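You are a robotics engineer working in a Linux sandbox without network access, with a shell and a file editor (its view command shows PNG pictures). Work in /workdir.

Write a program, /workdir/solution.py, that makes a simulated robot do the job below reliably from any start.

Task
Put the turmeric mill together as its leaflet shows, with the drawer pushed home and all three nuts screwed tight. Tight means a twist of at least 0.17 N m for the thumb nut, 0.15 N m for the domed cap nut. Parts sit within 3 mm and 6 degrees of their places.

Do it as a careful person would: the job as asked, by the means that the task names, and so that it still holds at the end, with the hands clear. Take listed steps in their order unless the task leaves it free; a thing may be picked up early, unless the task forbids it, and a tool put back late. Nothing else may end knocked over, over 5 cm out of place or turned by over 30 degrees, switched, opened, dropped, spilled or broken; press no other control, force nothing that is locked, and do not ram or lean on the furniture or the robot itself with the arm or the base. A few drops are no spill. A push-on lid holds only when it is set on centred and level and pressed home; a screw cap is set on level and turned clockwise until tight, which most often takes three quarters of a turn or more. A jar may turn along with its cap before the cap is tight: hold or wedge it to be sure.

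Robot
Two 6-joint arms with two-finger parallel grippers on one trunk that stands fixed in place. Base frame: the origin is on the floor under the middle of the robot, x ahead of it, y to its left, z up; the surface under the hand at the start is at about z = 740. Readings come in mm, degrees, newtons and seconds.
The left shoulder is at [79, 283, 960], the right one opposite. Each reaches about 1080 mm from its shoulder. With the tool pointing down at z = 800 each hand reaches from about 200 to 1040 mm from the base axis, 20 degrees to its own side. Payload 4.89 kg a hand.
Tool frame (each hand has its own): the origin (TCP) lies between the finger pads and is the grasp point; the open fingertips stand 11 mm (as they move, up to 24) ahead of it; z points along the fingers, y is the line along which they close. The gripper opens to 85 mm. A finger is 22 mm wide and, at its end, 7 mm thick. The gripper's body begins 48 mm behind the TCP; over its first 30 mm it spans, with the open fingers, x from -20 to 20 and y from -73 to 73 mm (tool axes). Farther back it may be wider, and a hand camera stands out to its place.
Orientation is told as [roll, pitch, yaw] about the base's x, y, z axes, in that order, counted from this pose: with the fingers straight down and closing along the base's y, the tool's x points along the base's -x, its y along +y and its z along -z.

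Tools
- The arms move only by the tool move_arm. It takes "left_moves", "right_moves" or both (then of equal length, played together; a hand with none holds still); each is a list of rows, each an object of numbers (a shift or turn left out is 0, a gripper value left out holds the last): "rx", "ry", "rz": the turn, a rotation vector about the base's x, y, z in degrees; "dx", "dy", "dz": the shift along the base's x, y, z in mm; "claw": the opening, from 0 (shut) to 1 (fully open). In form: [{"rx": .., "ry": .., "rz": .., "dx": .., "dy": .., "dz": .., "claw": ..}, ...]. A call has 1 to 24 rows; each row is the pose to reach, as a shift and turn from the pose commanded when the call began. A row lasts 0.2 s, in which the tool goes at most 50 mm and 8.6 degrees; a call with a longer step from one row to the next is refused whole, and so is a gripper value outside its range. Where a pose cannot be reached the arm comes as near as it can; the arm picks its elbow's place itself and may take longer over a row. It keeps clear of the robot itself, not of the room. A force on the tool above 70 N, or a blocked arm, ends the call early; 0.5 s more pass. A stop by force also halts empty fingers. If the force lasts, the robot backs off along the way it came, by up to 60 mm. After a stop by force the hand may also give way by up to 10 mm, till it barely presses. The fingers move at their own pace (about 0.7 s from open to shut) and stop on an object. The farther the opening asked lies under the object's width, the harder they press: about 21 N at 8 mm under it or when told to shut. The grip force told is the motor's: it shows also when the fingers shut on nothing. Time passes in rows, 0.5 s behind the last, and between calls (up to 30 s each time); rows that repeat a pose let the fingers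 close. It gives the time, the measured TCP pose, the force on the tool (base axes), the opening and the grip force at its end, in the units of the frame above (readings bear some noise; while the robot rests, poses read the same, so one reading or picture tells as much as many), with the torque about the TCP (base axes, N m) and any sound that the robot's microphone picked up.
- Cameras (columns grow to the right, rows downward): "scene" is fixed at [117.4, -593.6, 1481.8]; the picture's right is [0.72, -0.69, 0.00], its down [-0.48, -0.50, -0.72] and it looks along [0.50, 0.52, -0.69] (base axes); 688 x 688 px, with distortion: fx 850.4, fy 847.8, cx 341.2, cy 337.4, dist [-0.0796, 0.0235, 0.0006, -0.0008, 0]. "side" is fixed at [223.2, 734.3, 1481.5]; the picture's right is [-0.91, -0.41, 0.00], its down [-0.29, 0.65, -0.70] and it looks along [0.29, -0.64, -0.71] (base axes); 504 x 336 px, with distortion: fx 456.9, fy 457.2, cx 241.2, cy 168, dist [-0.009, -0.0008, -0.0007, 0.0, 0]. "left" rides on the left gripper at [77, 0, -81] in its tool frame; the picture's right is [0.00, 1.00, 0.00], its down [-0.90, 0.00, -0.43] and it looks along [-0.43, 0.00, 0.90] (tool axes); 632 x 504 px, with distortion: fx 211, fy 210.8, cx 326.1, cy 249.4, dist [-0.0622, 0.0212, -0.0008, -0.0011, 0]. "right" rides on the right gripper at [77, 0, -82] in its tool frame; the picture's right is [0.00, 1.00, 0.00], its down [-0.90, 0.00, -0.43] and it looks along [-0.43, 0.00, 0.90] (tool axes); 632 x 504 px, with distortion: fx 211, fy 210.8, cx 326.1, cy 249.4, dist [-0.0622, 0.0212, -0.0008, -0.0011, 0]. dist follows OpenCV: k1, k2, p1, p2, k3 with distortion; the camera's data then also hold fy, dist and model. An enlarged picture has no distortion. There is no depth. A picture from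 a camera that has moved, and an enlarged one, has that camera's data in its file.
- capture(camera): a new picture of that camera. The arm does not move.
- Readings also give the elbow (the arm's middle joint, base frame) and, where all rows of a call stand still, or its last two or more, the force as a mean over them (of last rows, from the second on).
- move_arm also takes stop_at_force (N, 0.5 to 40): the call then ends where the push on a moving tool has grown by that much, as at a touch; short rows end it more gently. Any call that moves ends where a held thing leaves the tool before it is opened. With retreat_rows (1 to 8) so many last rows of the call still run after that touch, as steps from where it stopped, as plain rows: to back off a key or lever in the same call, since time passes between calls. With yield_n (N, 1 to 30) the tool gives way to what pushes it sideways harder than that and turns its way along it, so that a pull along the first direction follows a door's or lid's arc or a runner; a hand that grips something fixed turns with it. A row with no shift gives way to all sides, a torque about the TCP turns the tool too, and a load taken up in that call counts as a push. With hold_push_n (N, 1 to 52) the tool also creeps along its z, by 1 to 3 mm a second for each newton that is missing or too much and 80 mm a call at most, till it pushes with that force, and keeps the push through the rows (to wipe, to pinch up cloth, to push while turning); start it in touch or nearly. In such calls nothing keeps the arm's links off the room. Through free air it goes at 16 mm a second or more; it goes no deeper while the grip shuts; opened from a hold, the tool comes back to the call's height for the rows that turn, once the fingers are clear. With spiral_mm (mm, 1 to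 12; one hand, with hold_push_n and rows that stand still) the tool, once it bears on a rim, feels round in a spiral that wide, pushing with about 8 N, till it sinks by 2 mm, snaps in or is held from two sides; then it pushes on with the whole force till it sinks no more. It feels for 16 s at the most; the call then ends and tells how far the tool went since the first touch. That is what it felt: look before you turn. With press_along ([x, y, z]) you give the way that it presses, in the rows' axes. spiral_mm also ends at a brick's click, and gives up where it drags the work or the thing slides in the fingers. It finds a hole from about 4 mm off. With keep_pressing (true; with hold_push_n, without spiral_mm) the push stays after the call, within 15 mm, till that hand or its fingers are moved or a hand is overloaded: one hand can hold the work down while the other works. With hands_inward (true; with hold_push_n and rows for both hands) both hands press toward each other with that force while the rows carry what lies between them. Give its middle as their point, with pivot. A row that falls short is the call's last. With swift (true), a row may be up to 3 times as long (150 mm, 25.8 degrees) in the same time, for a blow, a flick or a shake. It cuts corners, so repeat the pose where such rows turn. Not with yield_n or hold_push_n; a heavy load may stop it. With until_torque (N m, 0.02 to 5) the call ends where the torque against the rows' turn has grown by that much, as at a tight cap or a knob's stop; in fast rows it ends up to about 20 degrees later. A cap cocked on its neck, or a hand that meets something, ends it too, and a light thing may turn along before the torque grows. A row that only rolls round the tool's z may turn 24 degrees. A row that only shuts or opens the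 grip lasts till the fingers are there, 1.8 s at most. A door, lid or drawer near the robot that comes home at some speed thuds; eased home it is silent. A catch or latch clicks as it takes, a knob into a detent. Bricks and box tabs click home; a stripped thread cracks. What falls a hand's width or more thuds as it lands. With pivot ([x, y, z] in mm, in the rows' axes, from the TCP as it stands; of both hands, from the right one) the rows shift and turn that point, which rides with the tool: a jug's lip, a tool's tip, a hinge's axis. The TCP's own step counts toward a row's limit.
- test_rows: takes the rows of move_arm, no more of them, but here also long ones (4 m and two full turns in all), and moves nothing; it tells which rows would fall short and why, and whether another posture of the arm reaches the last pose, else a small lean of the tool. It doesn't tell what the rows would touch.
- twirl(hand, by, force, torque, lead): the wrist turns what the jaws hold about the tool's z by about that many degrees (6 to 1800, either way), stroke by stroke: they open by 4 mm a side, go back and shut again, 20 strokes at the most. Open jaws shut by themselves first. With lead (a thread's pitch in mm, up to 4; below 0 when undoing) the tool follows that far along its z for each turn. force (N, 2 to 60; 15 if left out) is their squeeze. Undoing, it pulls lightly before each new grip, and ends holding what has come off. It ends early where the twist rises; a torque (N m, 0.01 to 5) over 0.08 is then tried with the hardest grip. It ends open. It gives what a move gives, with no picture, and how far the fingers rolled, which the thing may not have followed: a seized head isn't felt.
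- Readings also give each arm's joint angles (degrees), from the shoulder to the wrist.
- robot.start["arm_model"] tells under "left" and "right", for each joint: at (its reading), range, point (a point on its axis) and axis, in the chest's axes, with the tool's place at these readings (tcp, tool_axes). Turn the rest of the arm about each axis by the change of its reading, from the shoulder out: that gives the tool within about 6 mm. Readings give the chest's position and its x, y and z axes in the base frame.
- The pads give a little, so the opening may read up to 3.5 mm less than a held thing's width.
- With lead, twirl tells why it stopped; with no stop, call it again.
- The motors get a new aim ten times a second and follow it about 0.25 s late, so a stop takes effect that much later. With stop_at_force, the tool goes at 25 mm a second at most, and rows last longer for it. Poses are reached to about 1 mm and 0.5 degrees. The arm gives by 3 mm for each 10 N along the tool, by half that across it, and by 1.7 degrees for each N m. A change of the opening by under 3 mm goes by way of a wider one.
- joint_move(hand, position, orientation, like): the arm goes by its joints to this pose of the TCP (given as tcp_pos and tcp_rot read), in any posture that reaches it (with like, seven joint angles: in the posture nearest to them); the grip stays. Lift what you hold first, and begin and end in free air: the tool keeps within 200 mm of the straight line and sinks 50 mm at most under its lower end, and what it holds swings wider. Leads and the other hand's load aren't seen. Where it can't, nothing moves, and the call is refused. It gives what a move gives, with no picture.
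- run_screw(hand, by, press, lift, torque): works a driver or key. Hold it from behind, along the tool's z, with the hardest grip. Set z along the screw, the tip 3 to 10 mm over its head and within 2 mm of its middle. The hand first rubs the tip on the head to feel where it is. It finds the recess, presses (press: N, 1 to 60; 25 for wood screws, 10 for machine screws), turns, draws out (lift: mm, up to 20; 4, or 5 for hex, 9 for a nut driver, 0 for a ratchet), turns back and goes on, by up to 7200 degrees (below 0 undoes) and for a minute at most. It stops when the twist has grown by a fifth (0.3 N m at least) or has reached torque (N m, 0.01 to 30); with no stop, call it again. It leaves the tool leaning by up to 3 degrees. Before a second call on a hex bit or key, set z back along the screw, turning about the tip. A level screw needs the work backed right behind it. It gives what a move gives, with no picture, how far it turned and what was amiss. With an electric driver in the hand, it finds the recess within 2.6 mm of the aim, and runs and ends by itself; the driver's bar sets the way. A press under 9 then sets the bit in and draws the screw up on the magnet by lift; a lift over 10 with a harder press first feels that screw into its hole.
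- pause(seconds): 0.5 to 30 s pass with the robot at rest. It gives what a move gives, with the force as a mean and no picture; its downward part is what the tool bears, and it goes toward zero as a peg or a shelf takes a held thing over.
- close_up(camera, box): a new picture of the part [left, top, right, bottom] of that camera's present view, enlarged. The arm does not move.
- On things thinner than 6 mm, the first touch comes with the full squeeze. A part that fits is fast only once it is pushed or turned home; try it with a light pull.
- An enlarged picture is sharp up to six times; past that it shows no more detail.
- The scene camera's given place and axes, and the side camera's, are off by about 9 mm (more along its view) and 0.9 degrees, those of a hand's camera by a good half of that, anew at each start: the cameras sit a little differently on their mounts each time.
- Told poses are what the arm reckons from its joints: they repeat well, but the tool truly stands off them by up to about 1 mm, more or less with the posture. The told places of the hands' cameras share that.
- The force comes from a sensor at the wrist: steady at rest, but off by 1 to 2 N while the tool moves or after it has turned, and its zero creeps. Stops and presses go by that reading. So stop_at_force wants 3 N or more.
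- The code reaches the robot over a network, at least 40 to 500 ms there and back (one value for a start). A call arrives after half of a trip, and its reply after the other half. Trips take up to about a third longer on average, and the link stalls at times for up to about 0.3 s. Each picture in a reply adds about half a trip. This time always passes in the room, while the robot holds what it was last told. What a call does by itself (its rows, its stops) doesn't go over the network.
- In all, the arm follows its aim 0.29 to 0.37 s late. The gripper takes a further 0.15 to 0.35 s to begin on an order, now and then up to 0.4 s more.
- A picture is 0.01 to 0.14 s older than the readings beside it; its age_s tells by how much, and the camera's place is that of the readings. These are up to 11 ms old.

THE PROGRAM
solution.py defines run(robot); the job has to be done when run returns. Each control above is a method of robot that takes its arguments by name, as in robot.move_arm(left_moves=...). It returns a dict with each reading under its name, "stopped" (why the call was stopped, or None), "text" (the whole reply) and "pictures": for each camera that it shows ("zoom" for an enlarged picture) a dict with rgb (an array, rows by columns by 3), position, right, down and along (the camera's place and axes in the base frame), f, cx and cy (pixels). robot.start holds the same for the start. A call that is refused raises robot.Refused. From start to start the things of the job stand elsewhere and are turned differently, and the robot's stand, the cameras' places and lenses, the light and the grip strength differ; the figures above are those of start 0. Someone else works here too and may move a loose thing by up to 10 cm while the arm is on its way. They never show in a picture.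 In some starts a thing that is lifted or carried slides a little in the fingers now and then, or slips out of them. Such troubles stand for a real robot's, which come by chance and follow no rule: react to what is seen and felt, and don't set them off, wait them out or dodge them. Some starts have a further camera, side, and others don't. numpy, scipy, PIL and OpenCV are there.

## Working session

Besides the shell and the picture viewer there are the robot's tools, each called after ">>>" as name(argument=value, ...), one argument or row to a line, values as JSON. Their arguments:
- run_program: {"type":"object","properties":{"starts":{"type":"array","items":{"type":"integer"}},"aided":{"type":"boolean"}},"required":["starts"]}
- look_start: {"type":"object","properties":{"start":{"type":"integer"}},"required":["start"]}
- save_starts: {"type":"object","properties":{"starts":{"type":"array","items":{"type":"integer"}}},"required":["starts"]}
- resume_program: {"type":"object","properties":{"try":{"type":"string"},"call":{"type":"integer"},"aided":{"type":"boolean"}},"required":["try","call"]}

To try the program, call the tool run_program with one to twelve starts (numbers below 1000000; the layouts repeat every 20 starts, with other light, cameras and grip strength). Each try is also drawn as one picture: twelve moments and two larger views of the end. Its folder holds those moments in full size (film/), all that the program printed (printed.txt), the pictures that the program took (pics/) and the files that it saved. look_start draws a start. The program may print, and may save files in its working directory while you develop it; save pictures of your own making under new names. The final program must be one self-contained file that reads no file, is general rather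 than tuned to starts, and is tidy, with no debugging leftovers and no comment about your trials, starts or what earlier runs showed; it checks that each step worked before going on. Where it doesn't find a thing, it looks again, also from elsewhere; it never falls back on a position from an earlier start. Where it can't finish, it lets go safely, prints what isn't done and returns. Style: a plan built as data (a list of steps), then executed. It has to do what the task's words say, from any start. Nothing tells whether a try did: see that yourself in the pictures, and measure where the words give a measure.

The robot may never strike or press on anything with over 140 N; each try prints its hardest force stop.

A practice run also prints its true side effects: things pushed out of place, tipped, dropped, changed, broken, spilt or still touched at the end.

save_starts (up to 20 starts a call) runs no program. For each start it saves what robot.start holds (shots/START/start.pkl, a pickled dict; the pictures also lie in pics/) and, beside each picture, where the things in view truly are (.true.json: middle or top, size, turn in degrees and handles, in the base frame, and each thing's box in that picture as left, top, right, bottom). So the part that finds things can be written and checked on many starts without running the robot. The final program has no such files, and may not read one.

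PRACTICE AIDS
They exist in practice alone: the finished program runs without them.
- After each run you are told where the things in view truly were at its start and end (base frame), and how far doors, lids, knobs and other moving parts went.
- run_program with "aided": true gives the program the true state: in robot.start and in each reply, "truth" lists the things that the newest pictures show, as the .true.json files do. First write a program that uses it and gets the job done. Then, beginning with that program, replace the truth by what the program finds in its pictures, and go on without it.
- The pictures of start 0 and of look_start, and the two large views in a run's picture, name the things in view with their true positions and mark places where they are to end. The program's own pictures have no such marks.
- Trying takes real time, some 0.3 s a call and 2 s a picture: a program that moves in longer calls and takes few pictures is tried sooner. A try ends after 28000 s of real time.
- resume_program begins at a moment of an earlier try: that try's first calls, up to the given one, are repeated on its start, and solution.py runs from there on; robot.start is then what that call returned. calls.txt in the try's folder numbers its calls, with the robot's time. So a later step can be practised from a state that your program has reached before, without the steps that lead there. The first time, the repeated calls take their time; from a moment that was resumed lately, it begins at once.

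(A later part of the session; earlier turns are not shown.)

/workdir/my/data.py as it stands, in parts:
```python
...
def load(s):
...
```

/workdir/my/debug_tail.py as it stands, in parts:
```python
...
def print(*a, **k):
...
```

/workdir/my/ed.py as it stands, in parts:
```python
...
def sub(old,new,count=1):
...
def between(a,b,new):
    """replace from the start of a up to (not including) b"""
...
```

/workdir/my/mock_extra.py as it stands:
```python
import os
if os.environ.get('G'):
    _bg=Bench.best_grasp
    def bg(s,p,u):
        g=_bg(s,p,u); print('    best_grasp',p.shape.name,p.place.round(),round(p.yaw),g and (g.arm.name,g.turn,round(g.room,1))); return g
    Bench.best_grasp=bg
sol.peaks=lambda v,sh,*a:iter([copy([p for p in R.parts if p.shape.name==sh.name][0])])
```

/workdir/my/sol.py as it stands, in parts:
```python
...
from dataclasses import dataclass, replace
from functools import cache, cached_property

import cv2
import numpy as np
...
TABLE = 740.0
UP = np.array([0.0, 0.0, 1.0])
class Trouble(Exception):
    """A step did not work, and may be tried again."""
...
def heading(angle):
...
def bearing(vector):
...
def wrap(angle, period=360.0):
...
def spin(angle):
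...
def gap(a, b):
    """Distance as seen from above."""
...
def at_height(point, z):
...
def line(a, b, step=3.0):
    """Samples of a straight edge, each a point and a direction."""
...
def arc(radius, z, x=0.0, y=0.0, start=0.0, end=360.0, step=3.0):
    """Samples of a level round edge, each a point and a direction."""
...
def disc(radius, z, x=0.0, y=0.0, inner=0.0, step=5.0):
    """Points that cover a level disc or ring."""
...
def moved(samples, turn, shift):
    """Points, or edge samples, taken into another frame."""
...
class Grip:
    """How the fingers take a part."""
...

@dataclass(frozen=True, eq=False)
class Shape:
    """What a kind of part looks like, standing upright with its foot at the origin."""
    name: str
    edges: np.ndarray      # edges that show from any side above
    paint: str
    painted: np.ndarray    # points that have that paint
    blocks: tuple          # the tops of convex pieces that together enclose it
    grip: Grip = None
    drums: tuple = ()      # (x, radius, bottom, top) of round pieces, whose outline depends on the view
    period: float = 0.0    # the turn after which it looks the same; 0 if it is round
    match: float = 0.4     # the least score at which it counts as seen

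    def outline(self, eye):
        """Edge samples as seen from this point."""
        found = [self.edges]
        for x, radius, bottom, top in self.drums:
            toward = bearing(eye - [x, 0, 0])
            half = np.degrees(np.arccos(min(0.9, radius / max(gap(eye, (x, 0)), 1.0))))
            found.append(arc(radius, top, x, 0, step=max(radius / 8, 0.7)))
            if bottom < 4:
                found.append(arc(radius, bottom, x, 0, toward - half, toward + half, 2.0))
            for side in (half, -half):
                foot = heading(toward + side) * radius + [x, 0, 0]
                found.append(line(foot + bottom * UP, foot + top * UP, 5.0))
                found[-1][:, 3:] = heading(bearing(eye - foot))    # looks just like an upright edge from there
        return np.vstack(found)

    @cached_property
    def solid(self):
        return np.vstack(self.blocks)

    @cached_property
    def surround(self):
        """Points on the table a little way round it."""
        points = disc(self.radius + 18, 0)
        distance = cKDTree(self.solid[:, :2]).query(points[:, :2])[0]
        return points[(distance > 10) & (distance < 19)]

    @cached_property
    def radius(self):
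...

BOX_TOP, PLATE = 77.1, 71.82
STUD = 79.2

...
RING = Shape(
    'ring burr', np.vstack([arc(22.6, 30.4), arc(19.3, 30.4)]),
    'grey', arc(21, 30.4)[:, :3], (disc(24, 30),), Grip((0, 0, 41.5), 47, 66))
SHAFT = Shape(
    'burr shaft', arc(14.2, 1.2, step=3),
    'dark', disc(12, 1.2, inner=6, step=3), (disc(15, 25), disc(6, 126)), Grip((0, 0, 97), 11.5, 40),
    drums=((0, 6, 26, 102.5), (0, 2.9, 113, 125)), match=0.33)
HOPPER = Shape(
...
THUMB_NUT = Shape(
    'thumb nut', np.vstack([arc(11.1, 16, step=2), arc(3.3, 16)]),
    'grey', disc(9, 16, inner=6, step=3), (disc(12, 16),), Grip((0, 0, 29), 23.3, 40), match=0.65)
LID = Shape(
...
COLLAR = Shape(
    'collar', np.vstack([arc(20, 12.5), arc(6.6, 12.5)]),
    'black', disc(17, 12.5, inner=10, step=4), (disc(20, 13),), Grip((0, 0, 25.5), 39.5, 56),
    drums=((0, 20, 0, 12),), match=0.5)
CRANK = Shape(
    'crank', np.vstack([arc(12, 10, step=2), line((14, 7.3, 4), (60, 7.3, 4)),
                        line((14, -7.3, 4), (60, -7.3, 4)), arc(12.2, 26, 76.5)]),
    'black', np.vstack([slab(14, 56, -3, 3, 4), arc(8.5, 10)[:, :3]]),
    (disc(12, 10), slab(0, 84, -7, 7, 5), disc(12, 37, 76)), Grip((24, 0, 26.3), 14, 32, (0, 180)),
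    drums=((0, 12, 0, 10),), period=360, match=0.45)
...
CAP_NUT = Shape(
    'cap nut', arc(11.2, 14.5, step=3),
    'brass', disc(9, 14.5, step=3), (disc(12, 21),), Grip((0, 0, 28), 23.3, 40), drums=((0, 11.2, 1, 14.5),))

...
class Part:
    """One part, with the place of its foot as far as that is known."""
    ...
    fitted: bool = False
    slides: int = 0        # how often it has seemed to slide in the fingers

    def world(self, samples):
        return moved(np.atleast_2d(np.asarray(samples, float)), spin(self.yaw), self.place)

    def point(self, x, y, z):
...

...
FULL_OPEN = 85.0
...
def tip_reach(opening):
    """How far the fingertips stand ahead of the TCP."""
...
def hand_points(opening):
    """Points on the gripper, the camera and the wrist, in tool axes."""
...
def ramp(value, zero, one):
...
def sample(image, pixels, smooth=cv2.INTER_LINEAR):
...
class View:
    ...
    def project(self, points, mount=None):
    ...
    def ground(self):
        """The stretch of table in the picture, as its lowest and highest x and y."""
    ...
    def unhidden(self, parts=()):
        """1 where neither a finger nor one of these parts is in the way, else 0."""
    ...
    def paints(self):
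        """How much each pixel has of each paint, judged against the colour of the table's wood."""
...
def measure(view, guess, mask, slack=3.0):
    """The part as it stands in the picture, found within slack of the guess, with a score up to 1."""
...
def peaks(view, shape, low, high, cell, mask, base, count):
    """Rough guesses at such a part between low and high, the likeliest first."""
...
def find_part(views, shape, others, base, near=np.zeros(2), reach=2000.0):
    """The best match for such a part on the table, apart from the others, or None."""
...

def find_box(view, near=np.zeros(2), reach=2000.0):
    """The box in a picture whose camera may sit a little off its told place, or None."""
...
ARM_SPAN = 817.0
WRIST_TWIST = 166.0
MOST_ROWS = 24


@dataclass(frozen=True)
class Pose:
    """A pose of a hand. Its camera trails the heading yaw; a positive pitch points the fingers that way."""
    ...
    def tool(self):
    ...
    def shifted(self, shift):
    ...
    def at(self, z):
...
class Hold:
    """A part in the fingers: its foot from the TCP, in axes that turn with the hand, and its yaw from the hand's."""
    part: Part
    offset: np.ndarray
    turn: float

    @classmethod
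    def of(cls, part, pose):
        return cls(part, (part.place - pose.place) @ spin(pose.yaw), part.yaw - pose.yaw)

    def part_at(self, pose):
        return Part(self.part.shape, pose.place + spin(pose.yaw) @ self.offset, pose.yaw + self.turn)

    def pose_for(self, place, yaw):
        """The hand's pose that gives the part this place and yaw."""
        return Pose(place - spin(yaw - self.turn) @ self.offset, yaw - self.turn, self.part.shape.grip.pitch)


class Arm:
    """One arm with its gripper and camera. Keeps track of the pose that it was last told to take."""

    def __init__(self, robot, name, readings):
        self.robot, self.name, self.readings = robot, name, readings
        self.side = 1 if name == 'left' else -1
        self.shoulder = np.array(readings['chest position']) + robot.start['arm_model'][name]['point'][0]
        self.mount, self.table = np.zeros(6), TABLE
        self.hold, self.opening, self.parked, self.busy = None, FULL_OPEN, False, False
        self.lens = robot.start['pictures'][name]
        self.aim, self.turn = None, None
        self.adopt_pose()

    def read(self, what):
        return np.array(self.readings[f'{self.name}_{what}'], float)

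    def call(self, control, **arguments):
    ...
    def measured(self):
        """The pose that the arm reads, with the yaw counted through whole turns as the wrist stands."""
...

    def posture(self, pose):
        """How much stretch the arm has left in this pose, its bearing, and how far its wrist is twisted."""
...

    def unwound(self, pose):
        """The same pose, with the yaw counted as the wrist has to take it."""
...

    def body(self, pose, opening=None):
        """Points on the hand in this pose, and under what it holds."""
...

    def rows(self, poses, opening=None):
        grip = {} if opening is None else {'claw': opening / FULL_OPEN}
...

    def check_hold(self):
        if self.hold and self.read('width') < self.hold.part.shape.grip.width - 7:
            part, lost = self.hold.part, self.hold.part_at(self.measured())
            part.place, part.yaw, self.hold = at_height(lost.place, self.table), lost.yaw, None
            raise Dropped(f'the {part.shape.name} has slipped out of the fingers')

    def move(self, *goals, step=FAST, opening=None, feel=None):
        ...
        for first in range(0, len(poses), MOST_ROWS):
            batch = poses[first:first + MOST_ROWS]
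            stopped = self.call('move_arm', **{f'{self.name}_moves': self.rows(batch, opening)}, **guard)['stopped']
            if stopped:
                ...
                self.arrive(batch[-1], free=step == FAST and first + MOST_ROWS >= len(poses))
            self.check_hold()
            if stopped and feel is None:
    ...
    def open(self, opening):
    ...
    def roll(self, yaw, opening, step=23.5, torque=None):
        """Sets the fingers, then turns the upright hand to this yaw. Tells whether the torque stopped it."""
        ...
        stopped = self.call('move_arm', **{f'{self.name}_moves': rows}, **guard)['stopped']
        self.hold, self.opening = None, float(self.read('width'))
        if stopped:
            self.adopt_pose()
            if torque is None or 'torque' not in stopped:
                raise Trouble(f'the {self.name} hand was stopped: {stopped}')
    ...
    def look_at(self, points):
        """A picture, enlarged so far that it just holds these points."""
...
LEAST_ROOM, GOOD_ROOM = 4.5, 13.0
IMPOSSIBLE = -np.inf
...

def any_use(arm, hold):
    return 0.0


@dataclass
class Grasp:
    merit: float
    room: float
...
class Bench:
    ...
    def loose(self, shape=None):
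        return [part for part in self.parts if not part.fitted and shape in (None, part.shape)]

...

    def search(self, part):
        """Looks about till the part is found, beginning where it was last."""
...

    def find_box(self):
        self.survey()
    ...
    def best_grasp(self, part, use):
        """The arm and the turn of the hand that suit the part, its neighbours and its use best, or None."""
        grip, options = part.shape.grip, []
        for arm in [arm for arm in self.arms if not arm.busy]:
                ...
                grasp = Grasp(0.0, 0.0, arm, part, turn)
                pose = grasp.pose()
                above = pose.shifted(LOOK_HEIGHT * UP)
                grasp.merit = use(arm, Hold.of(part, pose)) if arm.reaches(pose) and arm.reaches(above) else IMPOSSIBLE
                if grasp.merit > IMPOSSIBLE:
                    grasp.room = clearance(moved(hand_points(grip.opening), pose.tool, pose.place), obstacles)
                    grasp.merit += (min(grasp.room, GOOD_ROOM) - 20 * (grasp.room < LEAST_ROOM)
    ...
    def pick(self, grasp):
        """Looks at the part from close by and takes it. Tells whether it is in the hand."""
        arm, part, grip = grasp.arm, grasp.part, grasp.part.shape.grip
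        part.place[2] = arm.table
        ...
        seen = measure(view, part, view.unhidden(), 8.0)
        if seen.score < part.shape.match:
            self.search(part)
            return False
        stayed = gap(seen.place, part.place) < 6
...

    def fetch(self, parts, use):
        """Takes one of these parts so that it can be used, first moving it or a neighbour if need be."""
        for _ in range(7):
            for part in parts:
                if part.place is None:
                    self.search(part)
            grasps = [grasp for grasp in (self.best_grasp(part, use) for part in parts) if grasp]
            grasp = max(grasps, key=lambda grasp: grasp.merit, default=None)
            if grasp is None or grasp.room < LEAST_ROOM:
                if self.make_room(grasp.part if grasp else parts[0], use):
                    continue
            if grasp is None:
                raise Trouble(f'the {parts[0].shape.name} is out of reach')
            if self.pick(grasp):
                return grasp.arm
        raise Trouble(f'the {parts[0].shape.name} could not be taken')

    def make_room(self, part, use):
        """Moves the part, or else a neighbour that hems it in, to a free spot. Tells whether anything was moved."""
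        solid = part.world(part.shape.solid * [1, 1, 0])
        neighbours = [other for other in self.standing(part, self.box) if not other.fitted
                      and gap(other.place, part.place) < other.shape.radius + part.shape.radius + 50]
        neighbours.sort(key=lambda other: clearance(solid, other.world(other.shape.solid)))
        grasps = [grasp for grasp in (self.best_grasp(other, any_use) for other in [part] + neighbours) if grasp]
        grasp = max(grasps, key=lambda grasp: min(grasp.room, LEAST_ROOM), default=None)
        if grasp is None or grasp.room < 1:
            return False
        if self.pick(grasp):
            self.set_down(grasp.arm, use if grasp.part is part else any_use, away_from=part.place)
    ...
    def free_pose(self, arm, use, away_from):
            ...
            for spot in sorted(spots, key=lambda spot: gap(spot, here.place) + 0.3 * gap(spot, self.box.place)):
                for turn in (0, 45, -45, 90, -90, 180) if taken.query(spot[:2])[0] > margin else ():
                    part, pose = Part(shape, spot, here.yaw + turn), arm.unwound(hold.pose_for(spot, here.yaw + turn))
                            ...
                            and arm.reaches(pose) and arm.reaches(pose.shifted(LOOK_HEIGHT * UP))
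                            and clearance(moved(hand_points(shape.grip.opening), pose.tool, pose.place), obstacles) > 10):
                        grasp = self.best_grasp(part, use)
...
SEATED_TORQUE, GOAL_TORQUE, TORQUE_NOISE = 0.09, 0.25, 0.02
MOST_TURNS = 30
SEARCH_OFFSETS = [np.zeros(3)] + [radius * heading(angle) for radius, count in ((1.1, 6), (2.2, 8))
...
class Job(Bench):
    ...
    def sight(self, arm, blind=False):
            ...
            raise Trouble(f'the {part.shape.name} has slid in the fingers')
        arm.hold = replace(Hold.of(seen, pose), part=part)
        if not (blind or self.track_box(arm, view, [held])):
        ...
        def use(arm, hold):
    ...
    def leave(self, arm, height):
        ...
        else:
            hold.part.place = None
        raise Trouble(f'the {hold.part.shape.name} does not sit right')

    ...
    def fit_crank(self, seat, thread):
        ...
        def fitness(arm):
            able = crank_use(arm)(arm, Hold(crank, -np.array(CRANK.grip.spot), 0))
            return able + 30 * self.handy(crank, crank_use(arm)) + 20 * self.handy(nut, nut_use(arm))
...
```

View /workdir/my/a.jpg

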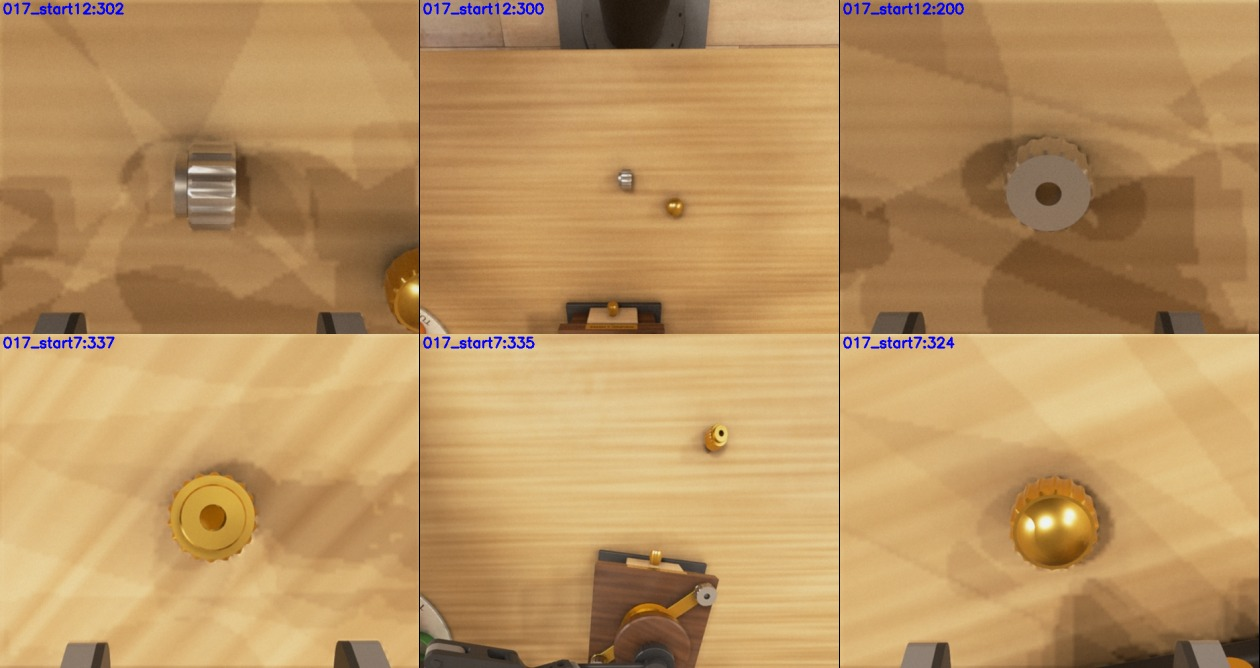

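```bash
cd /workdir/my; python3 -c "
import pickle,numpy as np
s=pickle.load(open('../shots/0/start.pkl','rb'))
m=s['arm_model']['right']
for k,v in m.items(): print(k, np.round(v,1).tolist() if not isinstance(v,str) else v)
"; cat mock.py; cat ed.py; cat build.py
```

```text
at [13.6, 4.6, 0.0, 94.8, 99.5, 90.1, 13.6]
range [[-170.0, 170.0], [-95.0, 112.0], [0.0, 0.0], [2.0, 164.0], [-66.0, 273.0], [-170.0, 170.0], [-175.0, 175.0]]
point [[60.0, -420.0, 0.0], [27.7, -285.8, 0.0], [27.7, -285.8, 0.0], [91.6, -405.2, 423.6], [467.5, -314.6, 359.3], [437.8, -191.1, 359.3], [535.1, -167.8, 259.4]]
axis [[0.0, 0.0, 1.0], [-0.2, 1.0, 0.0], [0.0, 0.0, 0.0], [-0.2, 1.0, 0.0], [0.2, -1.0, 0.0], [-1.0, -0.2, -0.0], [0.0, -0.0, -1.0]]
"""kinematic mock: python3 mock.py [-v] starts..."""
import sys,pickle,time,traceback,numpy as np
import sol
from sol import *
from lay import truth
SH={'mill box':BOX,'mill drawer':DRAWER,'ring burr':RING,'burr shaft':SHAFT,'mill hopper':HOPPER,'thumb nut':THUMB_NUT,'hopper lid':LID,'grind collar':COLLAR,'mill crank':CRANK,'domed cap nut':CAP_NUT}
def tpart(t):
    sh=SH[t['name']]; p=at_height(t['centre'],t['foot_top_z'][0]); y=t['yaw']
    if sh is CRANK: p=p-38.5*heading(y)
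    if sh is HOPPER: y+=45
    return Part(sh,p,y)
FLOOR={'drawer':12,'ring burr':60,'burr shaft':60,'hopper':78,'thumb nut':88,'lid':123,'collar':149,'crank':163,'cap nut':179}
class Refused(Exception): pass
V='-v' in sys.argv
class Robot:
    Refused=Refused
    def __init__(s,n):
        s.start=pickle.load(open(f'/workdir/shots/{n}/start.pkl','rb')); s.r={k:v for k,v in s.start.items() if k not in('pictures','arm_model')}
        T=truth(n); s.parts=[tpart(t) for t in T if t['name'] in SH]; s.box=[p for p in s.parts if p.shape is BOX][0]
        cl=[np.zeros((0,3))]
        for t in T:
            if t['name'] not in SH and t.get('size'):
                w,h,z=t['size']; P=slab(-w/2,w/2,-h/2,h/2,z,10)
                if 'leaf' in t['name']: P[:,2]=np.minimum(z,10+(P[:,1]+h/2)*2.6)
                if 'turnt' in t['name']: P=disc(106,20,step=10)
                cl.append(moved(P,spin(t['yaw']),at_height(t['centre'],740)))
        s.clutter=np.vstack(cl); s.clock=0; s.n=0; s.held={'left':None,'right':None}; s.turns={}; s.worst={}; s.step=''; s.picks=0; s.tq=0
        s.pos={h:np.array(s.r[h+'_tcp_pos']) for h in s.held}; s.rot={h:Rotation.from_euler('xyz',s.r[h+'_tcp_rot'],degrees=True) for h in s.held}; s.yaw={h:0. for h in s.held}; s.w={h:85. for h in s.held}
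    def pose(s,h): return Pose(s.pos[h],s.yaw[h],-s.rot[h].as_euler('xyz',degrees=True)[1])
    def reply(s,stopped=None):
        r={'stopped':stopped,'text':'','clock':s.clock}
        for h in s.held:
            r[h+'_tcp_pos']=list(s.pos[h]); r[h+'_tcp_rot']=list(s.rot[h].as_euler('xyz',degrees=True)); r[h+'_width']=s.w[h]
            r[h+'_joint angles']=[0,0,0,0,0,0,s.yaw[h]*(1 if h=='left' else -1)]; r[h+'_ft_torque']=[0,0,s.tq if s.held[h] else 0]; r[h+'_contact_force']=[0,0,0]; r[h+'_gripper_force']=21
        return r
    def floor(s,p):
        l=s.box.local(p.place)
        if p.shape is DRAWER: return 752 if abs(l[0])<5 and -100<l[1]<0 else 740
        if max(abs(l[:2]))<70: return 740+FLOOR[p.shape.name]-s.down(p)
        return 740
    def down(s,p): return min(6,s.turns.get(p,0)/360*(1 if p.shape is THUMB_NUT else .6))
    def note(s,key,v):
        if v<s.worst.get(key,(99,))[0]: s.worst[key]=(round(v,1),s.n)
    def grip(s,h,c):
        if c>0 or s.w[h]==0:
            if c*85>s.w[h]+.5 and s.held[h]:
                p=s.held[h].part; p.place[2]=s.floor(p); s.held[h]=None
                if V: print('   release',p.shape.name,p.place.round(),round(p.yaw))
            if not s.held[h]: s.w[h]=c*85
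            return
        if s.held[h]: return
        for p in s.parts:
            if p.shape.grip and np.linalg.norm(p.point(*p.shape.grip.spot)-s.pos[h])<9:
                s.w[h]=p.shape.grip.width; s.held[h]=Hold.of(p,s.pose(h)); s.picks+=s.floor(p)==740
                if V: print('   grip',h,p.shape.name,p.place.round(),'yaw',round(s.yaw[h]))
                return
            if p.shape is CRANK and np.linalg.norm(p.point(76,0,27)-s.pos[h])<20: s.w[h]=23.7; return
        s.w[h]=0
    def move_arm(s,left_moves=None,right_moves=None,stop_at_force=None,until_torque=None,**kw):
        s.n+=1; s.clock+=.8
        M={h:m for h,m in(('left',left_moves),('right',right_moves)) if m}
        p0=dict(s.pos); r0=dict(s.rot); N=len(list(M.values())[0]); assert 1<=N<=24
        for i in range(N):
            for h,m in M.items():
                row=m[i]; d=np.array([row.get(k,0) for k in('dx','dy','dz')]); rv=np.array([row.get(k,0) for k in('rx','ry','rz')])
                if 'claw' in row: assert 0<=row['claw']<=1
                p=p0[h]+d; R=Rotation.from_rotvec(rv,degrees=True)*r0[h]; dp=np.linalg.norm(p-s.pos[h]); dr=(R*s.rot[h].inv()).as_rotvec(degrees=True)
                roll=dp<1e-6 and np.linalg.norm(dr[:2])<.3
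                if dp>50 or np.linalg.norm(dr)>(24 if roll else 8.6): raise Refused(f'step {dp} {dr}')
                s.clock+=max(.2,dp/25 if stop_at_force else 0)
                old=s.yaw[h]; s.pos[h]=p; s.rot[h]=R; s.yaw[h]+=wrap(R.as_euler('xyz',degrees=True)[2]-s.yaw[h])
                if 'claw' in row: s.grip(h,row['claw'])
                A=JOB.arms[h=='right']; st,az,tw=A.posture(s.pose(h)); s.note(f'stretch',st); s.note('twist',175-abs(s.yaw[h]-az) if abs(s.pose(h).pitch)<1 else 175-abs(tw))
                H=s.held[h]; skip=[]
                if H:
                    q=H.part_at(s.pose(h)); pt=H.part; skip=[pt]
                    if pt.shape in(THUMB_NUT,CAP_NUT) and s.floor(pt)>800 and roll and until_torque:
                        s.turns[pt]=s.turns.get(pt,0)+old-s.yaw[h]; pt.place[2]=s.floor(pt); s.held[h]=Hold.of(pt,s.pose(h))
                        if s.down(pt)>=6: return s.reply('the torque grew by the amount asked')
                    else:
                        s.tq=0.3*(pt.shape in(THUMB_NUT,CAP_NUT) and s.down(pt)>=6)
                        if pt.shape is CAP_NUT and s.down(pt)>=6 and not any(a.busy for a in JOB.arms):
                            [c for c in s.parts if c.shape is CRANK][0].yaw+=s.yaw[h]-old
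                        pt.place,pt.yaw=q.place,q.yaw
                    f=s.floor(pt)
                    if pt.place[2]<f-.01 and stop_at_force and d[2]<0:
                        s.pos[h]=s.pos[h]+UP*(f-pt.place[2]); pt.place[2]=f; return s.reply('the force on the tool changed')
                elif s.w[h]==0:
                    D=[c for c in s.parts if c.shape is DRAWER][0]; l=s.box.local(s.pos[h]); ld=s.box.local(D.place); skip=[D]
                    if l[2]<60 and abs(l[0])<10 and l[1]+67>ld[1]:
                        D.place=s.box.point(0,min(l[1]+67,-31),12)
                        if l[1]+67>-31: s.pos[h]=s.box.point(l[0],-98,l[2]); return s.reply('the force')
                po=s.pose(h); hp=moved(hand_points(round(s.w[h])),po.tool,po.place)
                for q in s.parts:
                    if q not in skip and gap(q.place,po.place)<260 and not(q.shape.grip and gap(q.point(*q.shape.grip.spot),po.place)<5):
                        if not (q.shape is CRANK and q.place[2]>800): s.note(f'{s.step[:14]}|hand-{q.shape.name}',clearance(hp,q.world(q.shape.solid)))
                        if H and s.floor(H.part)==740 and not(H.part.shape is DRAWER and q is s.box) and not (H.part.place[2]>800 and max(abs(s.box.local(q.place)[:2]))<70 and max(abs(s.box.local(H.part.place)[:2]))<70): s.note(f'{s.step[:14]}|held-{q.shape.name}',clearance(H.part.world(H.part.shape.solid*[1,1,0]),q.world(q.shape.solid)))
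                s.note(f'{s.step[:14]}|hand-clutter',clearance(hp,s.clutter)); s.note('hand-table',hp[:,2].min()-740+4)
                o='left' if h=='right' else 'right'; oo=s.pose(o)
                if np.linalg.norm(oo.place-po.place)<400: s.note(f'{s.step[:14]}|hand-hand',cKDTree(moved(hand_points(round(s.w[o])),oo.tool,oo.place)).query(hp)[0].min())
        return s.reply()
    def close_up(s,camera,box):
        s.n+=1; s.clock+=.4; assert box[2]>box[0]>=0 and box[3]>box[1]>=0 and box[2]<=632 and box[3]<=504,box
        ax=s.pose(camera).tool@CAMERA_AXES
        return {'stopped':None,'text':'','pictures':{'zoom':dict(rgb=np.zeros((504,632,3),np.uint8),f=400,cx=316,cy=252,right=ax[:,0],down=ax[:,1],along=ax[:,2])}}
    def pause(s,seconds): s.n+=1; s.clock+=seconds; return s.reply()
def copy(p): return Part(p.shape,p.place.copy(),p.yaw,0.9,0.9)
def measure(view,guess,mask,slack=3):
    p=min([p for p in R.parts if p.shape.name==guess.shape.name],key=lambda p:gap(p.place,guess.place)); q=copy(p); q.place[2]=guess.place[2]
    q.yaw=guess.yaw+wrap(p.yaw-guess.yaw,p.shape.period) if p.shape.period else guess.yaw
    if gap(p.place,guess.place)>slack*1.4 or abs(p.place[2]-guess.place[2])>4: q=copy(guess); q.score=q.clarity=0.05
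    return q
def find_part(views,shape,others,base,near=None,reach=None):
    for p in R.parts:
        if p.shape is shape and not any(o.shape is shape and gap(o.place,p.place)<5 for o in others): return copy(p)
sol.measure=measure; sol.find_part=find_part; sol.find_box=lambda *a:Part(BOX,R.box.place.copy(),wrap(R.box.yaw,90),.9)
sol.calibrate=lambda *a:(np.zeros(6),sol.find_box()); sol.support=lambda *a:(1,1); sol.map_clutter=lambda *a:R.clutter
sol.opening_contrast=lambda v,f:1. if abs(wrap(f.yaw-R.box.yaw))<10 else 0
sol.View.unhidden=lambda *a:None
exec(open('/workdir/my/mock_extra.py').read())
_att=sol.attempt
def att(job,name,*a):
    global JOB
    JOB=job; R.step=name; c=R.clock; t=time.process_time(); ok=_att(job,name,*a)
    if V: print(f'{name}: {R.clock-c:.0f}s cpu {time.process_time()-t:.1f} call {R.n}')
    return ok
sol.attempt=att
for n in [int(a) for a in sys.argv[1:] if a!='-v']:
    R=Robot(n); t=time.process_time(); print('==',n,end=' ')
    try: sol.run(R)
    except Exception: traceback.print_exc()
    print(f'   clock {R.clock:.0f} calls {R.n} picks {R.picks} cpu {time.process_time()-t:.0f}',{k:v for k,v in R.worst.items() if v[0]<4})
import glob
def sub(old,new,count=1):
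    hits=[p for p in sorted(glob.glob('/workdir/my/src/*.py')) if old in open(p).read()]
    assert len(hits)==1,(len(hits),old)
    s=open(hits[0]).read(); assert count==0 or s.count(old)==count,(s.count(old),old)
    open(hits[0],'w').write(s.replace(old,new))
def between(a,b,new):
    """replace from the start of a up to (not including) b"""
    hits=[p for p in sorted(glob.glob('/workdir/my/src/*.py')) if a in open(p).read()]
    assert len(hits)==1,(len(hits),a)
    s=open(hits[0]).read(); assert s.count(a)==1,a
    i=s.index(a); j=s.index(b,i+len(a)) if b else len(s)
    open(hits[0],'w').write(s[:i]+new+s[j:])
import glob,sys
s=''.join(open(f).read() for f in sorted(glob.glob('/workdir/my/src/*.py')))
open('/workdir/my/sol.py','w').write(s)
if len(sys.argv)>1:
    tail=open('/workdir/my/debug_tail.py').read() if sys.argv[1]=='debug' else ''
    if len(sys.argv)>2: tail+=open(sys.argv[2]).read()
    open('/workdir/solution.py','w').write(s+tail)
print(s.count('\n'),'lines')Traceback (most recent call last):
  File "<string>", line 5, in <module>
    for k,v in m.items(): print(k, np.round(v,1).tolist() if not isinstance(v,str) else v)
                                   ~~~~~~~~^^^^^
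    return _wrapfunc(a, 'round', decimals=decimals, out=out)
    return _wrapit(obj, method, *args, **kwds)
    result = getattr(arr, method)(*args, **kwds)
numpy._core._exceptions._UFuncOutputCastingError: Cannot cast ufunc 'multiply' output from dtype('float64') to dtype('bool') with casting rule 'same_kind'
```

```bash
cd /workdir/my; cp -r src src_run017; cat > e1.py <<'EOF'
from ed import *
# ---- shapes
sub('''@dataclass(frozen=True, eq=False)
class Shape:
''','''@dataclass(frozen=True, eq=False)
class Round:
    """A round part as a solid, by which it is known and gripped when it has fallen over."""
    corners: tuple         # (radius, height) round its section, from the foot outward and up
    waist: float           # the height along its axis at which the fingers take it then
    tilts: tuple = (90, 180)    # at which it may come to rest

    @cached_property
    def skin(self):
        corners = [(radius, 0, z) for radius, z in self.corners]
        rings = np.vstack([corners] + [line(a, b, 5)[:, :3] for a, b in pairwise(corners)])
        return np.vstack([arc(radius, z, step=5)[:, :3] for radius, _, z in rings])

    def holds(self, points):
        radii, heights = np.array(self.corners).T
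        return np.hypot(points[..., 0], points[..., 1]) < np.interp(points[..., 2], heights, radii, 0, 0) - 0.3

    def outline(self, eye):
        """Samples of the creases and the skyline that show from this point."""
        corners, found = np.array(self.corners, float), []
        bands = np.roll(corners, -1, 0) - corners
        bands /= np.linalg.norm(bands, axis=1, keepdims=True)
        for (radius, z), below, above in zip(corners, np.roll(bands, 1, 0), bands):
            rim = arc(radius, z, step=1.5)
            outward = ((eye - rim[:, :3]) * np.cross(rim[:, 3:], UP)).sum(1)
            first, second = (rise * outward > spread * (eye[2] - z) for spread, rise in (below, above))
            found.append(rim[((first != second) | first & (below @ above < 0.8)) & (radius > 0)])
        for (r0, z0), (r1, z1) in pairwise(self.corners):
            cosine = (r0 + (r1 - r0) / (z1 - z0) * (eye[2] - z0)) / max(gap(eye, (0, 0)), 1) if z1 > z0 else 1
            for side in (1, -1) if abs(cosine) < 1 else ():
                way = heading(bearing(eye) + side * np.degrees(np.arccos(cosine)))
                found.append(line(way * r0 + z0 * UP, way * r1 + z1 * UP, 1.5))
        samples = np.vstack(found)
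        rays = (eye - samples[:, :3]) / np.linalg.norm(eye - samples[:, :3], axis=1, keepdims=True)
        return samples[~self.holds(samples[:, :3] + np.arange(1.0, 30)[:, None, None] * rays).any(0)]

    def resting(self, tilt):
        """The turn and shift that lay it on the table with its top tipped toward x and its waist over the origin."""
        turn = Rotation.from_euler('y', tilt, degrees=True).as_matrix()
        return turn, at_height(-self.waist * turn[:, 2], -(self.skin @ turn[2]).min())

    def waist_height(self, tilt):
        return float(moved(self.waist * UP[None], *self.resting(tilt))[0, 2])


@dataclass(frozen=True, eq=False)
class Shape:
''')
sub('''    match: float = 0.4     # the least score at which it counts as seen
''','''    match: float = 0.4     # the least score at which it counts as seen
    round: Round = None
    tilt: float = 0.0

    @cached_property
    def grips(self):
        return (self.grip,)

    @cached_property
    def rests(self):
        """The shapes that it may have after a fall, the upright one first."""
        return (self, *(fallen(self, tilt) for tilt in (self.round.tilts if self.round else ())))
''')
sub('''BOX_TOP, PLATE = 77.1, 71.82
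''','''@dataclass(frozen=True, eq=False)
class Fallen(Shape):
    """A round part that has fallen over, with its top tipped toward its x."""
    upright: Shape = None

    @property
    def rests(self):
        return self.upright.rests

    def outline(self, eye):
        """Level edge samples, on a few levels, that look like its edges from this point."""
        turn, shift = self.round.resting(self.tilt)
        samples = moved(self.round.outline((eye - shift) @ turn), turn, shift)
        rays = (samples[:, :3] - eye) / (samples[:, 2:3] - eye[2])
        points, ways = samples[:, :3] - rays * wrap(samples[:, 2:3], 2), samples[:, 3:] - rays * samples[:, 5:]
        return np.hstack([points.round(3), ways / (np.linalg.norm(ways, axis=1, keepdims=True) + 1e-9)])

    @cached_property
    def next_tilt(self):
        """How it rests after it has been turned toward upright as far as a hand can do it in one go."""
        return 90 * ((self.tilt - 15) // 90)

    @cached_property
    def grips(self):
        """The plain grip, and one that leans so that the fingers clear the table both before and after that turn."""
        pitches = (self.tilt - self.next_tilt) * np.array([1, -2]) / 3
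        cosines, sines = np.cos(np.radians(pitches)), np.sin(np.radians(pitches))
        heights = np.array([self.round.waist_height(tilt) for tilt in (self.tilt, self.next_tilt)])
        room = np.minimum(heights, 20) - [2, -2] - 11 * np.abs(sines)
        aside = np.clip(np.linalg.solve(np.column_stack([cosines, -sines]), room)[1], -7, 7)
        back = tip_reach(self.grip.width) - ((room + aside * sines) / cosines).min()
        spot = (back * sines[0] - aside * cosines[0], 0, heights[0] + back * cosines[0] + aside * sines[0])
        return self.grip, replace(self.grip, spot=spot, turns=(180,), pitch=pitches[0])


@cache
def fallen(upright, tilt):
    if tilt == 0:
        return upright
    body, grip = upright.round, upright.grip
    skin, waist = moved(body.skin, *body.resting(tilt)), body.waist_height(tilt)
    inside = moved(body.skin * [0.85, 0.85, 1], *body.resting(tilt))
    grip = replace(grip, spot=(0, 0, max(waist - 8, 2.5) + tip_reach(grip.width)), turns=(0, 180))
    shape = Fallen(upright.name, None, upright.paint, inside[inside[:, 2] > waist][::4].round(), (skin,), grip,
                   period=360, round=body, tilt=tilt, upright=upright)
    return replace(shape, edges=shape.outline(200 * UP))


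BOX_TOP, PLATE = 77.1, 71.82
''')
sub("from functools import cache, cached_property\n","from functools import cache, cached_property\nfrom itertools import pairwise\n")
sub("Grip((0, 0, 41.5), 47, 66))","Grip((0, 0, 41.5), 47, 66),\n    round=Round(((19.3, 0), (23.5, 0), (23.5, 30.4), (19.3, 30.4)), 15))")
sub("(0, 2.9, 113, 125)), match=0.33)","(0, 2.9, 113, 125)), match=0.33,\n    round=Round(((0, 0), (14.6, 0), (6, 25), (6, 102.5), (5, 102.5), (5, 111), (2.9, 111), (2.9, 126), (0, 126)), 48, (95.3,)))")
sub("Grip((0, 0, 29), 23.3, 40), match=0.65)","Grip((0, 0, 29), 23.3, 40), match=0.65,\n    round=Round(((3.3, 0), (9, 0), (9, 3.5), (11.6, 3.5), (11.6, 16), (3.3, 16)), 10))")
sub("drums=((0, 20, 0, 12),), match=0.5)","drums=((0, 20, 0, 12),), match=0.5, round=Round(((6.6, 0), (20, 0), (20, 12.5), (6.6, 12.5)), 6.25))")
sub("drums=((0, 11.2, 1, 14.5),))","drums=((0, 11.2, 1, 14.5),),\n    round=Round(((3.3, 0), (9, 0), (9, 3.5), (11.6, 3.5), (11.6, 14.5), (9.5, 18), (5.5, 20.3), (0, 21)), 9,\n                (90, 120, 135, 150, 165, 180)))")
sub('''    slides: int = 0 ''','''    last: np.ndarray = None    # where it was when it got lost
    slides: int = 0 ''')
sub('''    def world(self, samples):
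        return moved(np.atleast''','''    def lose(self, near):
        self.place, self.last = None, near

    def world(self, samples):
        return moved(np.atleast''')
# ---- arm
between('''    turn: float

    @classmethod
    def of(cls, part, pose):''','class Arm:','''    turn: float
    pitch: float

    @classmethod
    def of(cls, part, pose):
        return cls(part, (part.place - pose.place) @ spin(pose.yaw), part.yaw - pose.yaw, pose.pitch)

    def part_at(self, pose):
        return Part(self.part.shape, pose.place + spin(pose.yaw) @ self.offset, pose.yaw + self.turn)

    def pose_for(self, place, yaw):
        """The hand's pose that gives the part this place and yaw."""
        return Pose(place - spin(yaw - self.turn) @ self.offset, yaw - self.turn, self.pitch)

    def body(self, pose):
        solid = self.part.shape.solid
        points = moved(np.vstack([solid, solid * [1, 1, 0]]), spin(self.turn), self.offset)
        return moved(points, replace(pose, pitch=pose.pitch - self.pitch).turn.as_matrix(), pose.place)

    def tipped(self):
        """The same hold on a fallen part, once the hand has leaned over to turn it toward upright."""
        shape = self.part.shape
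        angle = shape.next_tilt - shape.tilt
        waist = Pose(None, 0, angle).turn.apply(self.offset + shape.round.waist_height(shape.tilt) * UP)
        return Hold(Part(fallen(shape.upright, shape.next_tilt)), waist - shape.round.waist_height(shape.next_tilt) * UP,
                    self.turn, self.pitch + angle)


''')
between('''    def posture(self, pose):''','''    def unwound''','''    def wrist(self, pose):
        """The arm's bearing in this pose, the way that its last link points, and the ends of its wrist's links."""
        last = pose.place - 242 * pose.tool[:, 2]
        reach = last - self.shoulder
        azimuth = bearing(reach) + self.side * np.degrees(np.arcsin(134 / max(np.hypot(*reach[:2]), 135)))
        across = heading(azimuth + 90)
        outward = np.cross(pose.tool[:, 2], across)
        outward /= np.linalg.norm(outward)
        return azimuth, outward, (last, last - 100 * outward, last - 100 * outward + self.side * 134 * across)

    def posture(self, pose):
        """How much stretch the arm has left in this pose, its bearing, and how far its wrist is twisted."""
        azimuth, outward, links = self.wrist(pose)
        twist = bearing(-pose.tool[:, 0] @ np.column_stack([outward, np.cross(outward, pose.tool[:, 2])]))
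        return ARM_SPAN - np.linalg.norm(links[-1] - self.shoulder), azimuth, twist

    def reaches(self, pose):
        stretch, _, twist = self.posture(pose)
        return (8 < stretch < 620 and abs(twist) < WRIST_TWIST and self.side * pose.place[1] > -240
                and self.wrist(pose)[2][-1][2] > TABLE + 110)

''')
between('''    def body(self, pose, opening=None):''','''    def rows(self''','''    def hull(self, pose, opening):
        """Points on the hand in this pose, and under the wrist if the hand leans so far that the wrist is low."""
        points = [moved(hand_points(round(opening)), pose.tool, pose.place)]
        if abs(pose.pitch) > 40:
            points += [UNDER_JOINT + joint for joint in self.wrist(pose)[2]]
        return np.vstack(points)

    def body(self, pose, opening=None):
        """Points on the hand in this pose, and on what it holds."""
        points = self.hull(pose, self.opening if opening is None else opening)
        return points if self.hold is None else np.vstack([points, self.hold.body(pose)])

''')
sub("MOST_ROWS = 24\n","MOST_ROWS = 24\nUNDER_JOINT = disc(65, -58, step=18)\n")
sub('''            part, lost = self.hold.part, self.hold.part_at(self.measured())
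            part.place, part.yaw, self.hold = at_height(lost.place, self.table), lost.yaw, None
''','''            part, self.hold = self.hold.part, None
            part.lose((since + self.read('tcp_pos')) / 2)
''')
sub("def check_hold(self):","def check_hold(self, since):")
sub("            batch = poses[first:first + MOST_ROWS]\n","            batch, since = poses[first:first + MOST_ROWS], self.aim.place\n")
sub("self.check_hold()","self.check_hold(since)")
sub('''        self.hold, self.opening = None, float(self.read('width'))
        if stopped:
''','''        self.hold, self.opening = None, float(self.read('width'))
        if stopped:
            self.call('pause', seconds=0.5)
''')
# ---- vision
sub('''def find_box(view, near''','''def find_strays(view, shape, others, base):
    """Spots with the part's paint on them and bare table round them, the clearest first."""
    cell, (low, high) = 2.0, view.ground()
    xs, ys = (np.arange(a, b, cell) for a, b in zip(low, high))
    pixels = view.project(np.dstack(np.broadcast_arrays(xs[None], ys[:, None], base + 10)))
    seen = sample(view.unhidden(others), pixels)
    paint, odd = sample(view.paints[shape.paint], pixels) * seen, (1 - sample(view.paints['wood'], pixels)) * seen
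    wide = 2 * int(min(shape.rests[0].radius, 45) * 1.5 / cell) + 9
    scores = cv2.blur(paint, (7, 7)) * ramp(cv2.blur(odd, (wide, wide)), 0.7, 0.4)
    while scores.max() > 0.15:
        row, column = np.unravel_index(scores.argmax(), scores.shape)
        yield np.array([xs[column], ys[row], base])
        cv2.circle(scores, (int(column), int(row)), int(30 / cell), 0, -1)


def find_resting(view, shape, near, others):
    """The part near this spot, in whichever way of resting explains most of a picture from straight above, or None."""
    mask, found = view.unhidden(others), []
    for rest in shape.rests:
        low, high = near[:2] - rest.radius - 5, near[:2] + rest.radius + 5
        found += [measure(view, guess, mask) for guess in peaks(view, rest, low, high, 1.0, mask, near[2], 1)]
    found = [part for part in found if part.score > part.shape.match]
    return max(found, key=lambda part: part.score, default=None)


def find_box(view, near''')
# ---- bench
sub('''    part: Part
    turn: float

    def pose(self):
        grip = self.part.shape.grip
        return self.arm.unwound(Pose(self.part.point(*grip.spot), self.part.yaw + self.turn, grip.pitch))
''','''    part: Part
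    grip: Grip
    turn: float

    def pose(self):
        return self.arm.unwound(Pose(self.part.point(*self.grip.spot), self.part.yaw + self.turn, self.grip.pitch))
''')
sub('''def any_use(arm, hold):
    return 0.0
''','''def any_use(arm, hold):
    return 0.0


def can_tip(arm, hold):
    return 0.0 if hold.pitch > 0 else IMPOSSIBLE
''')
sub("not part.fitted and shape in (None, part.shape)]","not part.fitted and shape in (None, part.shape.rests[0])]")
between('''    def search(self, part):''','''    def find_box(self):''','''    def inspect(self, part, spot):
        """Looks straight down on a spot, and tells whether the part lies there."""
        options = [(arm, Pose(at_height(spot, TABLE + 120) + 77 * heading(yaw), yaw))
                   for arm in self.arms for yaw in range(-135, 136, 45) if not arm.busy]
        options = [(arm, pose.at(max(pose.place[2], self.safe_height(arm, [pose], FULL_OPEN)))) for arm, pose in options]
        options = [(arm, pose) for arm, pose in options if arm.reaches(pose)]
        if not options:
            return False
        arm, pose = min(options, key=lambda option: option[1].place[2] + 40 * option[0].parked
                        + abs(option[1].yaw - option[0].aim.yaw) / 5)
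        self.travel(arm, pose, FULL_OPEN)
        reach = 2 * max(rest.radius for rest in part.shape.rests) + 10
        view = arm.look_at(spot + disc(reach, 0, step=reach))
        found = find_resting(view, part.shape, at_height(spot, arm.table), self.standing())
        if found:
            part.shape, part.place, part.yaw = found.shape, found.place, found.yaw
        return found is not None

    def search(self, part):
        """Looks about till the part is found, standing or fallen over, beginning where it was last."""
        tried = []
        for arm, view in self.more_views(part.last):
            found = find_part([view], part.shape.rests[0], self.standing(), arm.table)
            strays = islice(find_strays(view, part.shape, self.standing(), arm.table), 3)
            for spot in [found.place] * bool(found) + list(strays) if found else list(strays):
                if all(gap(spot, old) > 15 for old in tried) and clearance(spot[None], self.clutter) > 8:
                    tried.append(spot)
                    if self.inspect(part, spot):
                        return
        raise Trouble(f'the {part.shape.name} is nowhere to be seen')

    def find_lost(self):
        for part in self.loose():
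            if part.place is None:
                self.search(part)

''')
sub("from itertools import pairwise","from itertools import islice, pairwise")
between('''        grip, options = part.shape.grip, []''','''                pose = grasp.pose()
                above = pose.shifted(LOOK''','''        options = []
        for arm in [arm for arm in self.arms if not arm.busy]:
            obstacles = self.obstacles(arm, part)
            for grasp in (Grasp(0.0, 0.0, arm, part, grip, turn) for grip in part.shape.grips for turn in grip.turns):
''')
sub("clearance(moved(hand_points(grip.opening), pose.tool, pose.place), obstacles)","clearance(arm.hull(pose, grasp.grip.opening), obstacles)")
sub("arm, part, grip = grasp.arm, grasp.part, grasp.part.shape.grip","arm, part, grip = grasp.arm, grasp.part, grasp.grip")
sub('''        if seen.score < part.shape.match:
            self.search(part)
''','''        if seen.score < part.shape.match:
            part.lose(part.place)
''')
between('''    def fetch(self, parts, use):''','''    def make_room''','''    def fetch(self, parts, use):
        """Takes one of these parts so that it can be used, first standing it up or making room if need be."""
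        for _ in range(14):
            self.find_lost()
            lying = [part for part in parts if part.shape.tilt][:1]
            wanted, need = (lying, can_tip) if lying else (parts, use)
            grasps = [grasp for grasp in (self.best_grasp(part, need) for part in wanted) if grasp]
            grasp = max(grasps, key=lambda grasp: grasp.merit, default=None)
            if grasp is None or grasp.room < LEAST_ROOM:
                if self.make_room(grasp.part if grasp else wanted[0], need):
                    continue
            if grasp is None:
                raise Trouble(f'the {parts[0].shape.name} is out of reach')
            if self.pick(grasp):
                if not lying:
                    return grasp.arm
                self.tip_over(grasp.arm, use)
        raise Trouble(f'the {parts[0].shape.name} could not be taken')

    def tip_over(self, arm, use):
        """Sets a fallen part down again with the hand leaning the other way, which turns it toward upright."""
        part, hold = arm.hold.part, arm.hold.tipped()
        part.shape, arm.hold = hold.part.shape, replace(hold, part=part)
        self.set_down(arm, can_tip if part.shape.tilt else use)
        part.lose(part.place)
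        self.inspect(part, part.last)

''')
sub("for turn in (0, 45, -45, 90, -90, 180) if","for turn in (0, 45, -45, 90, -90, 135, -135, 180) if")
sub("clearance(moved(hand_points(shape.grip.opening), pose.tool, pose.place), obstacles) > 10","clearance(arm.hull(pose, shape.grip.opening), obstacles) > 10")
# ---- job
sub("arm.hold = replace(Hold.of(seen, pose), part=part)","arm.hold = replace(Hold.of(seen, pose), part=part, pitch=arm.hold.pitch)")
sub("            hold.part.place = None\n","            hold.part.lose(pose.place)\n")
sub("Hold(crank, -np.array(CRANK.grip.spot), 0)","Hold(crank, -np.array(CRANK.grip.spot), 0, 0)")
sub("MOST_TURNS = 30","MOST_TURNS = 45")
EOF
python3 e1.py && python3 build.py && python3 - <<'EOF'
import sys; sys.path.insert(0,'/workdir/my')
from sol import *
import matplotlib; matplotlib.use('Agg'); import matplotlib.pyplot as plt
S=[r for s in (THUMB_NUT,CAP_NUT,RING,COLLAR,SHAFT) for r in s.rests[1:]]
fig,ax=plt.subplots(3,5,figsize=(14,8))
for a,s in zip(ax.flat,S):
    eye=np.array([30,-60,170.]); o=s.outline(eye); p=eye[:2]+(o[:,:2]-eye[:2])*170/(170-o[:,2:3])
    a.quiver(p[:,0],p[:,1],o[:,3],o[:,4],headwidth=0,headlength=0,headaxislength=0,pivot='mid',scale=25); a.set_aspect(1); a.set_title(f'{s.name} {s.tilt} n{len(o)}')
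    print(s.name,s.tilt,s.next_tilt,np.round(s.grips[1].spot,1),s.grips[1].pitch,np.round(s.grip.spot,1),len(s.solid),len(s.painted),round(s.radius))
plt.tight_layout(); plt.savefig('/workdir/my/a.jpg',dpi=70)
EOF
```

```text
1823 linesTraceback (most recent call last):
  File "<stdin>", line 3, in <module>
ModuleNotFoundError: No module named 'matplotlib'
```

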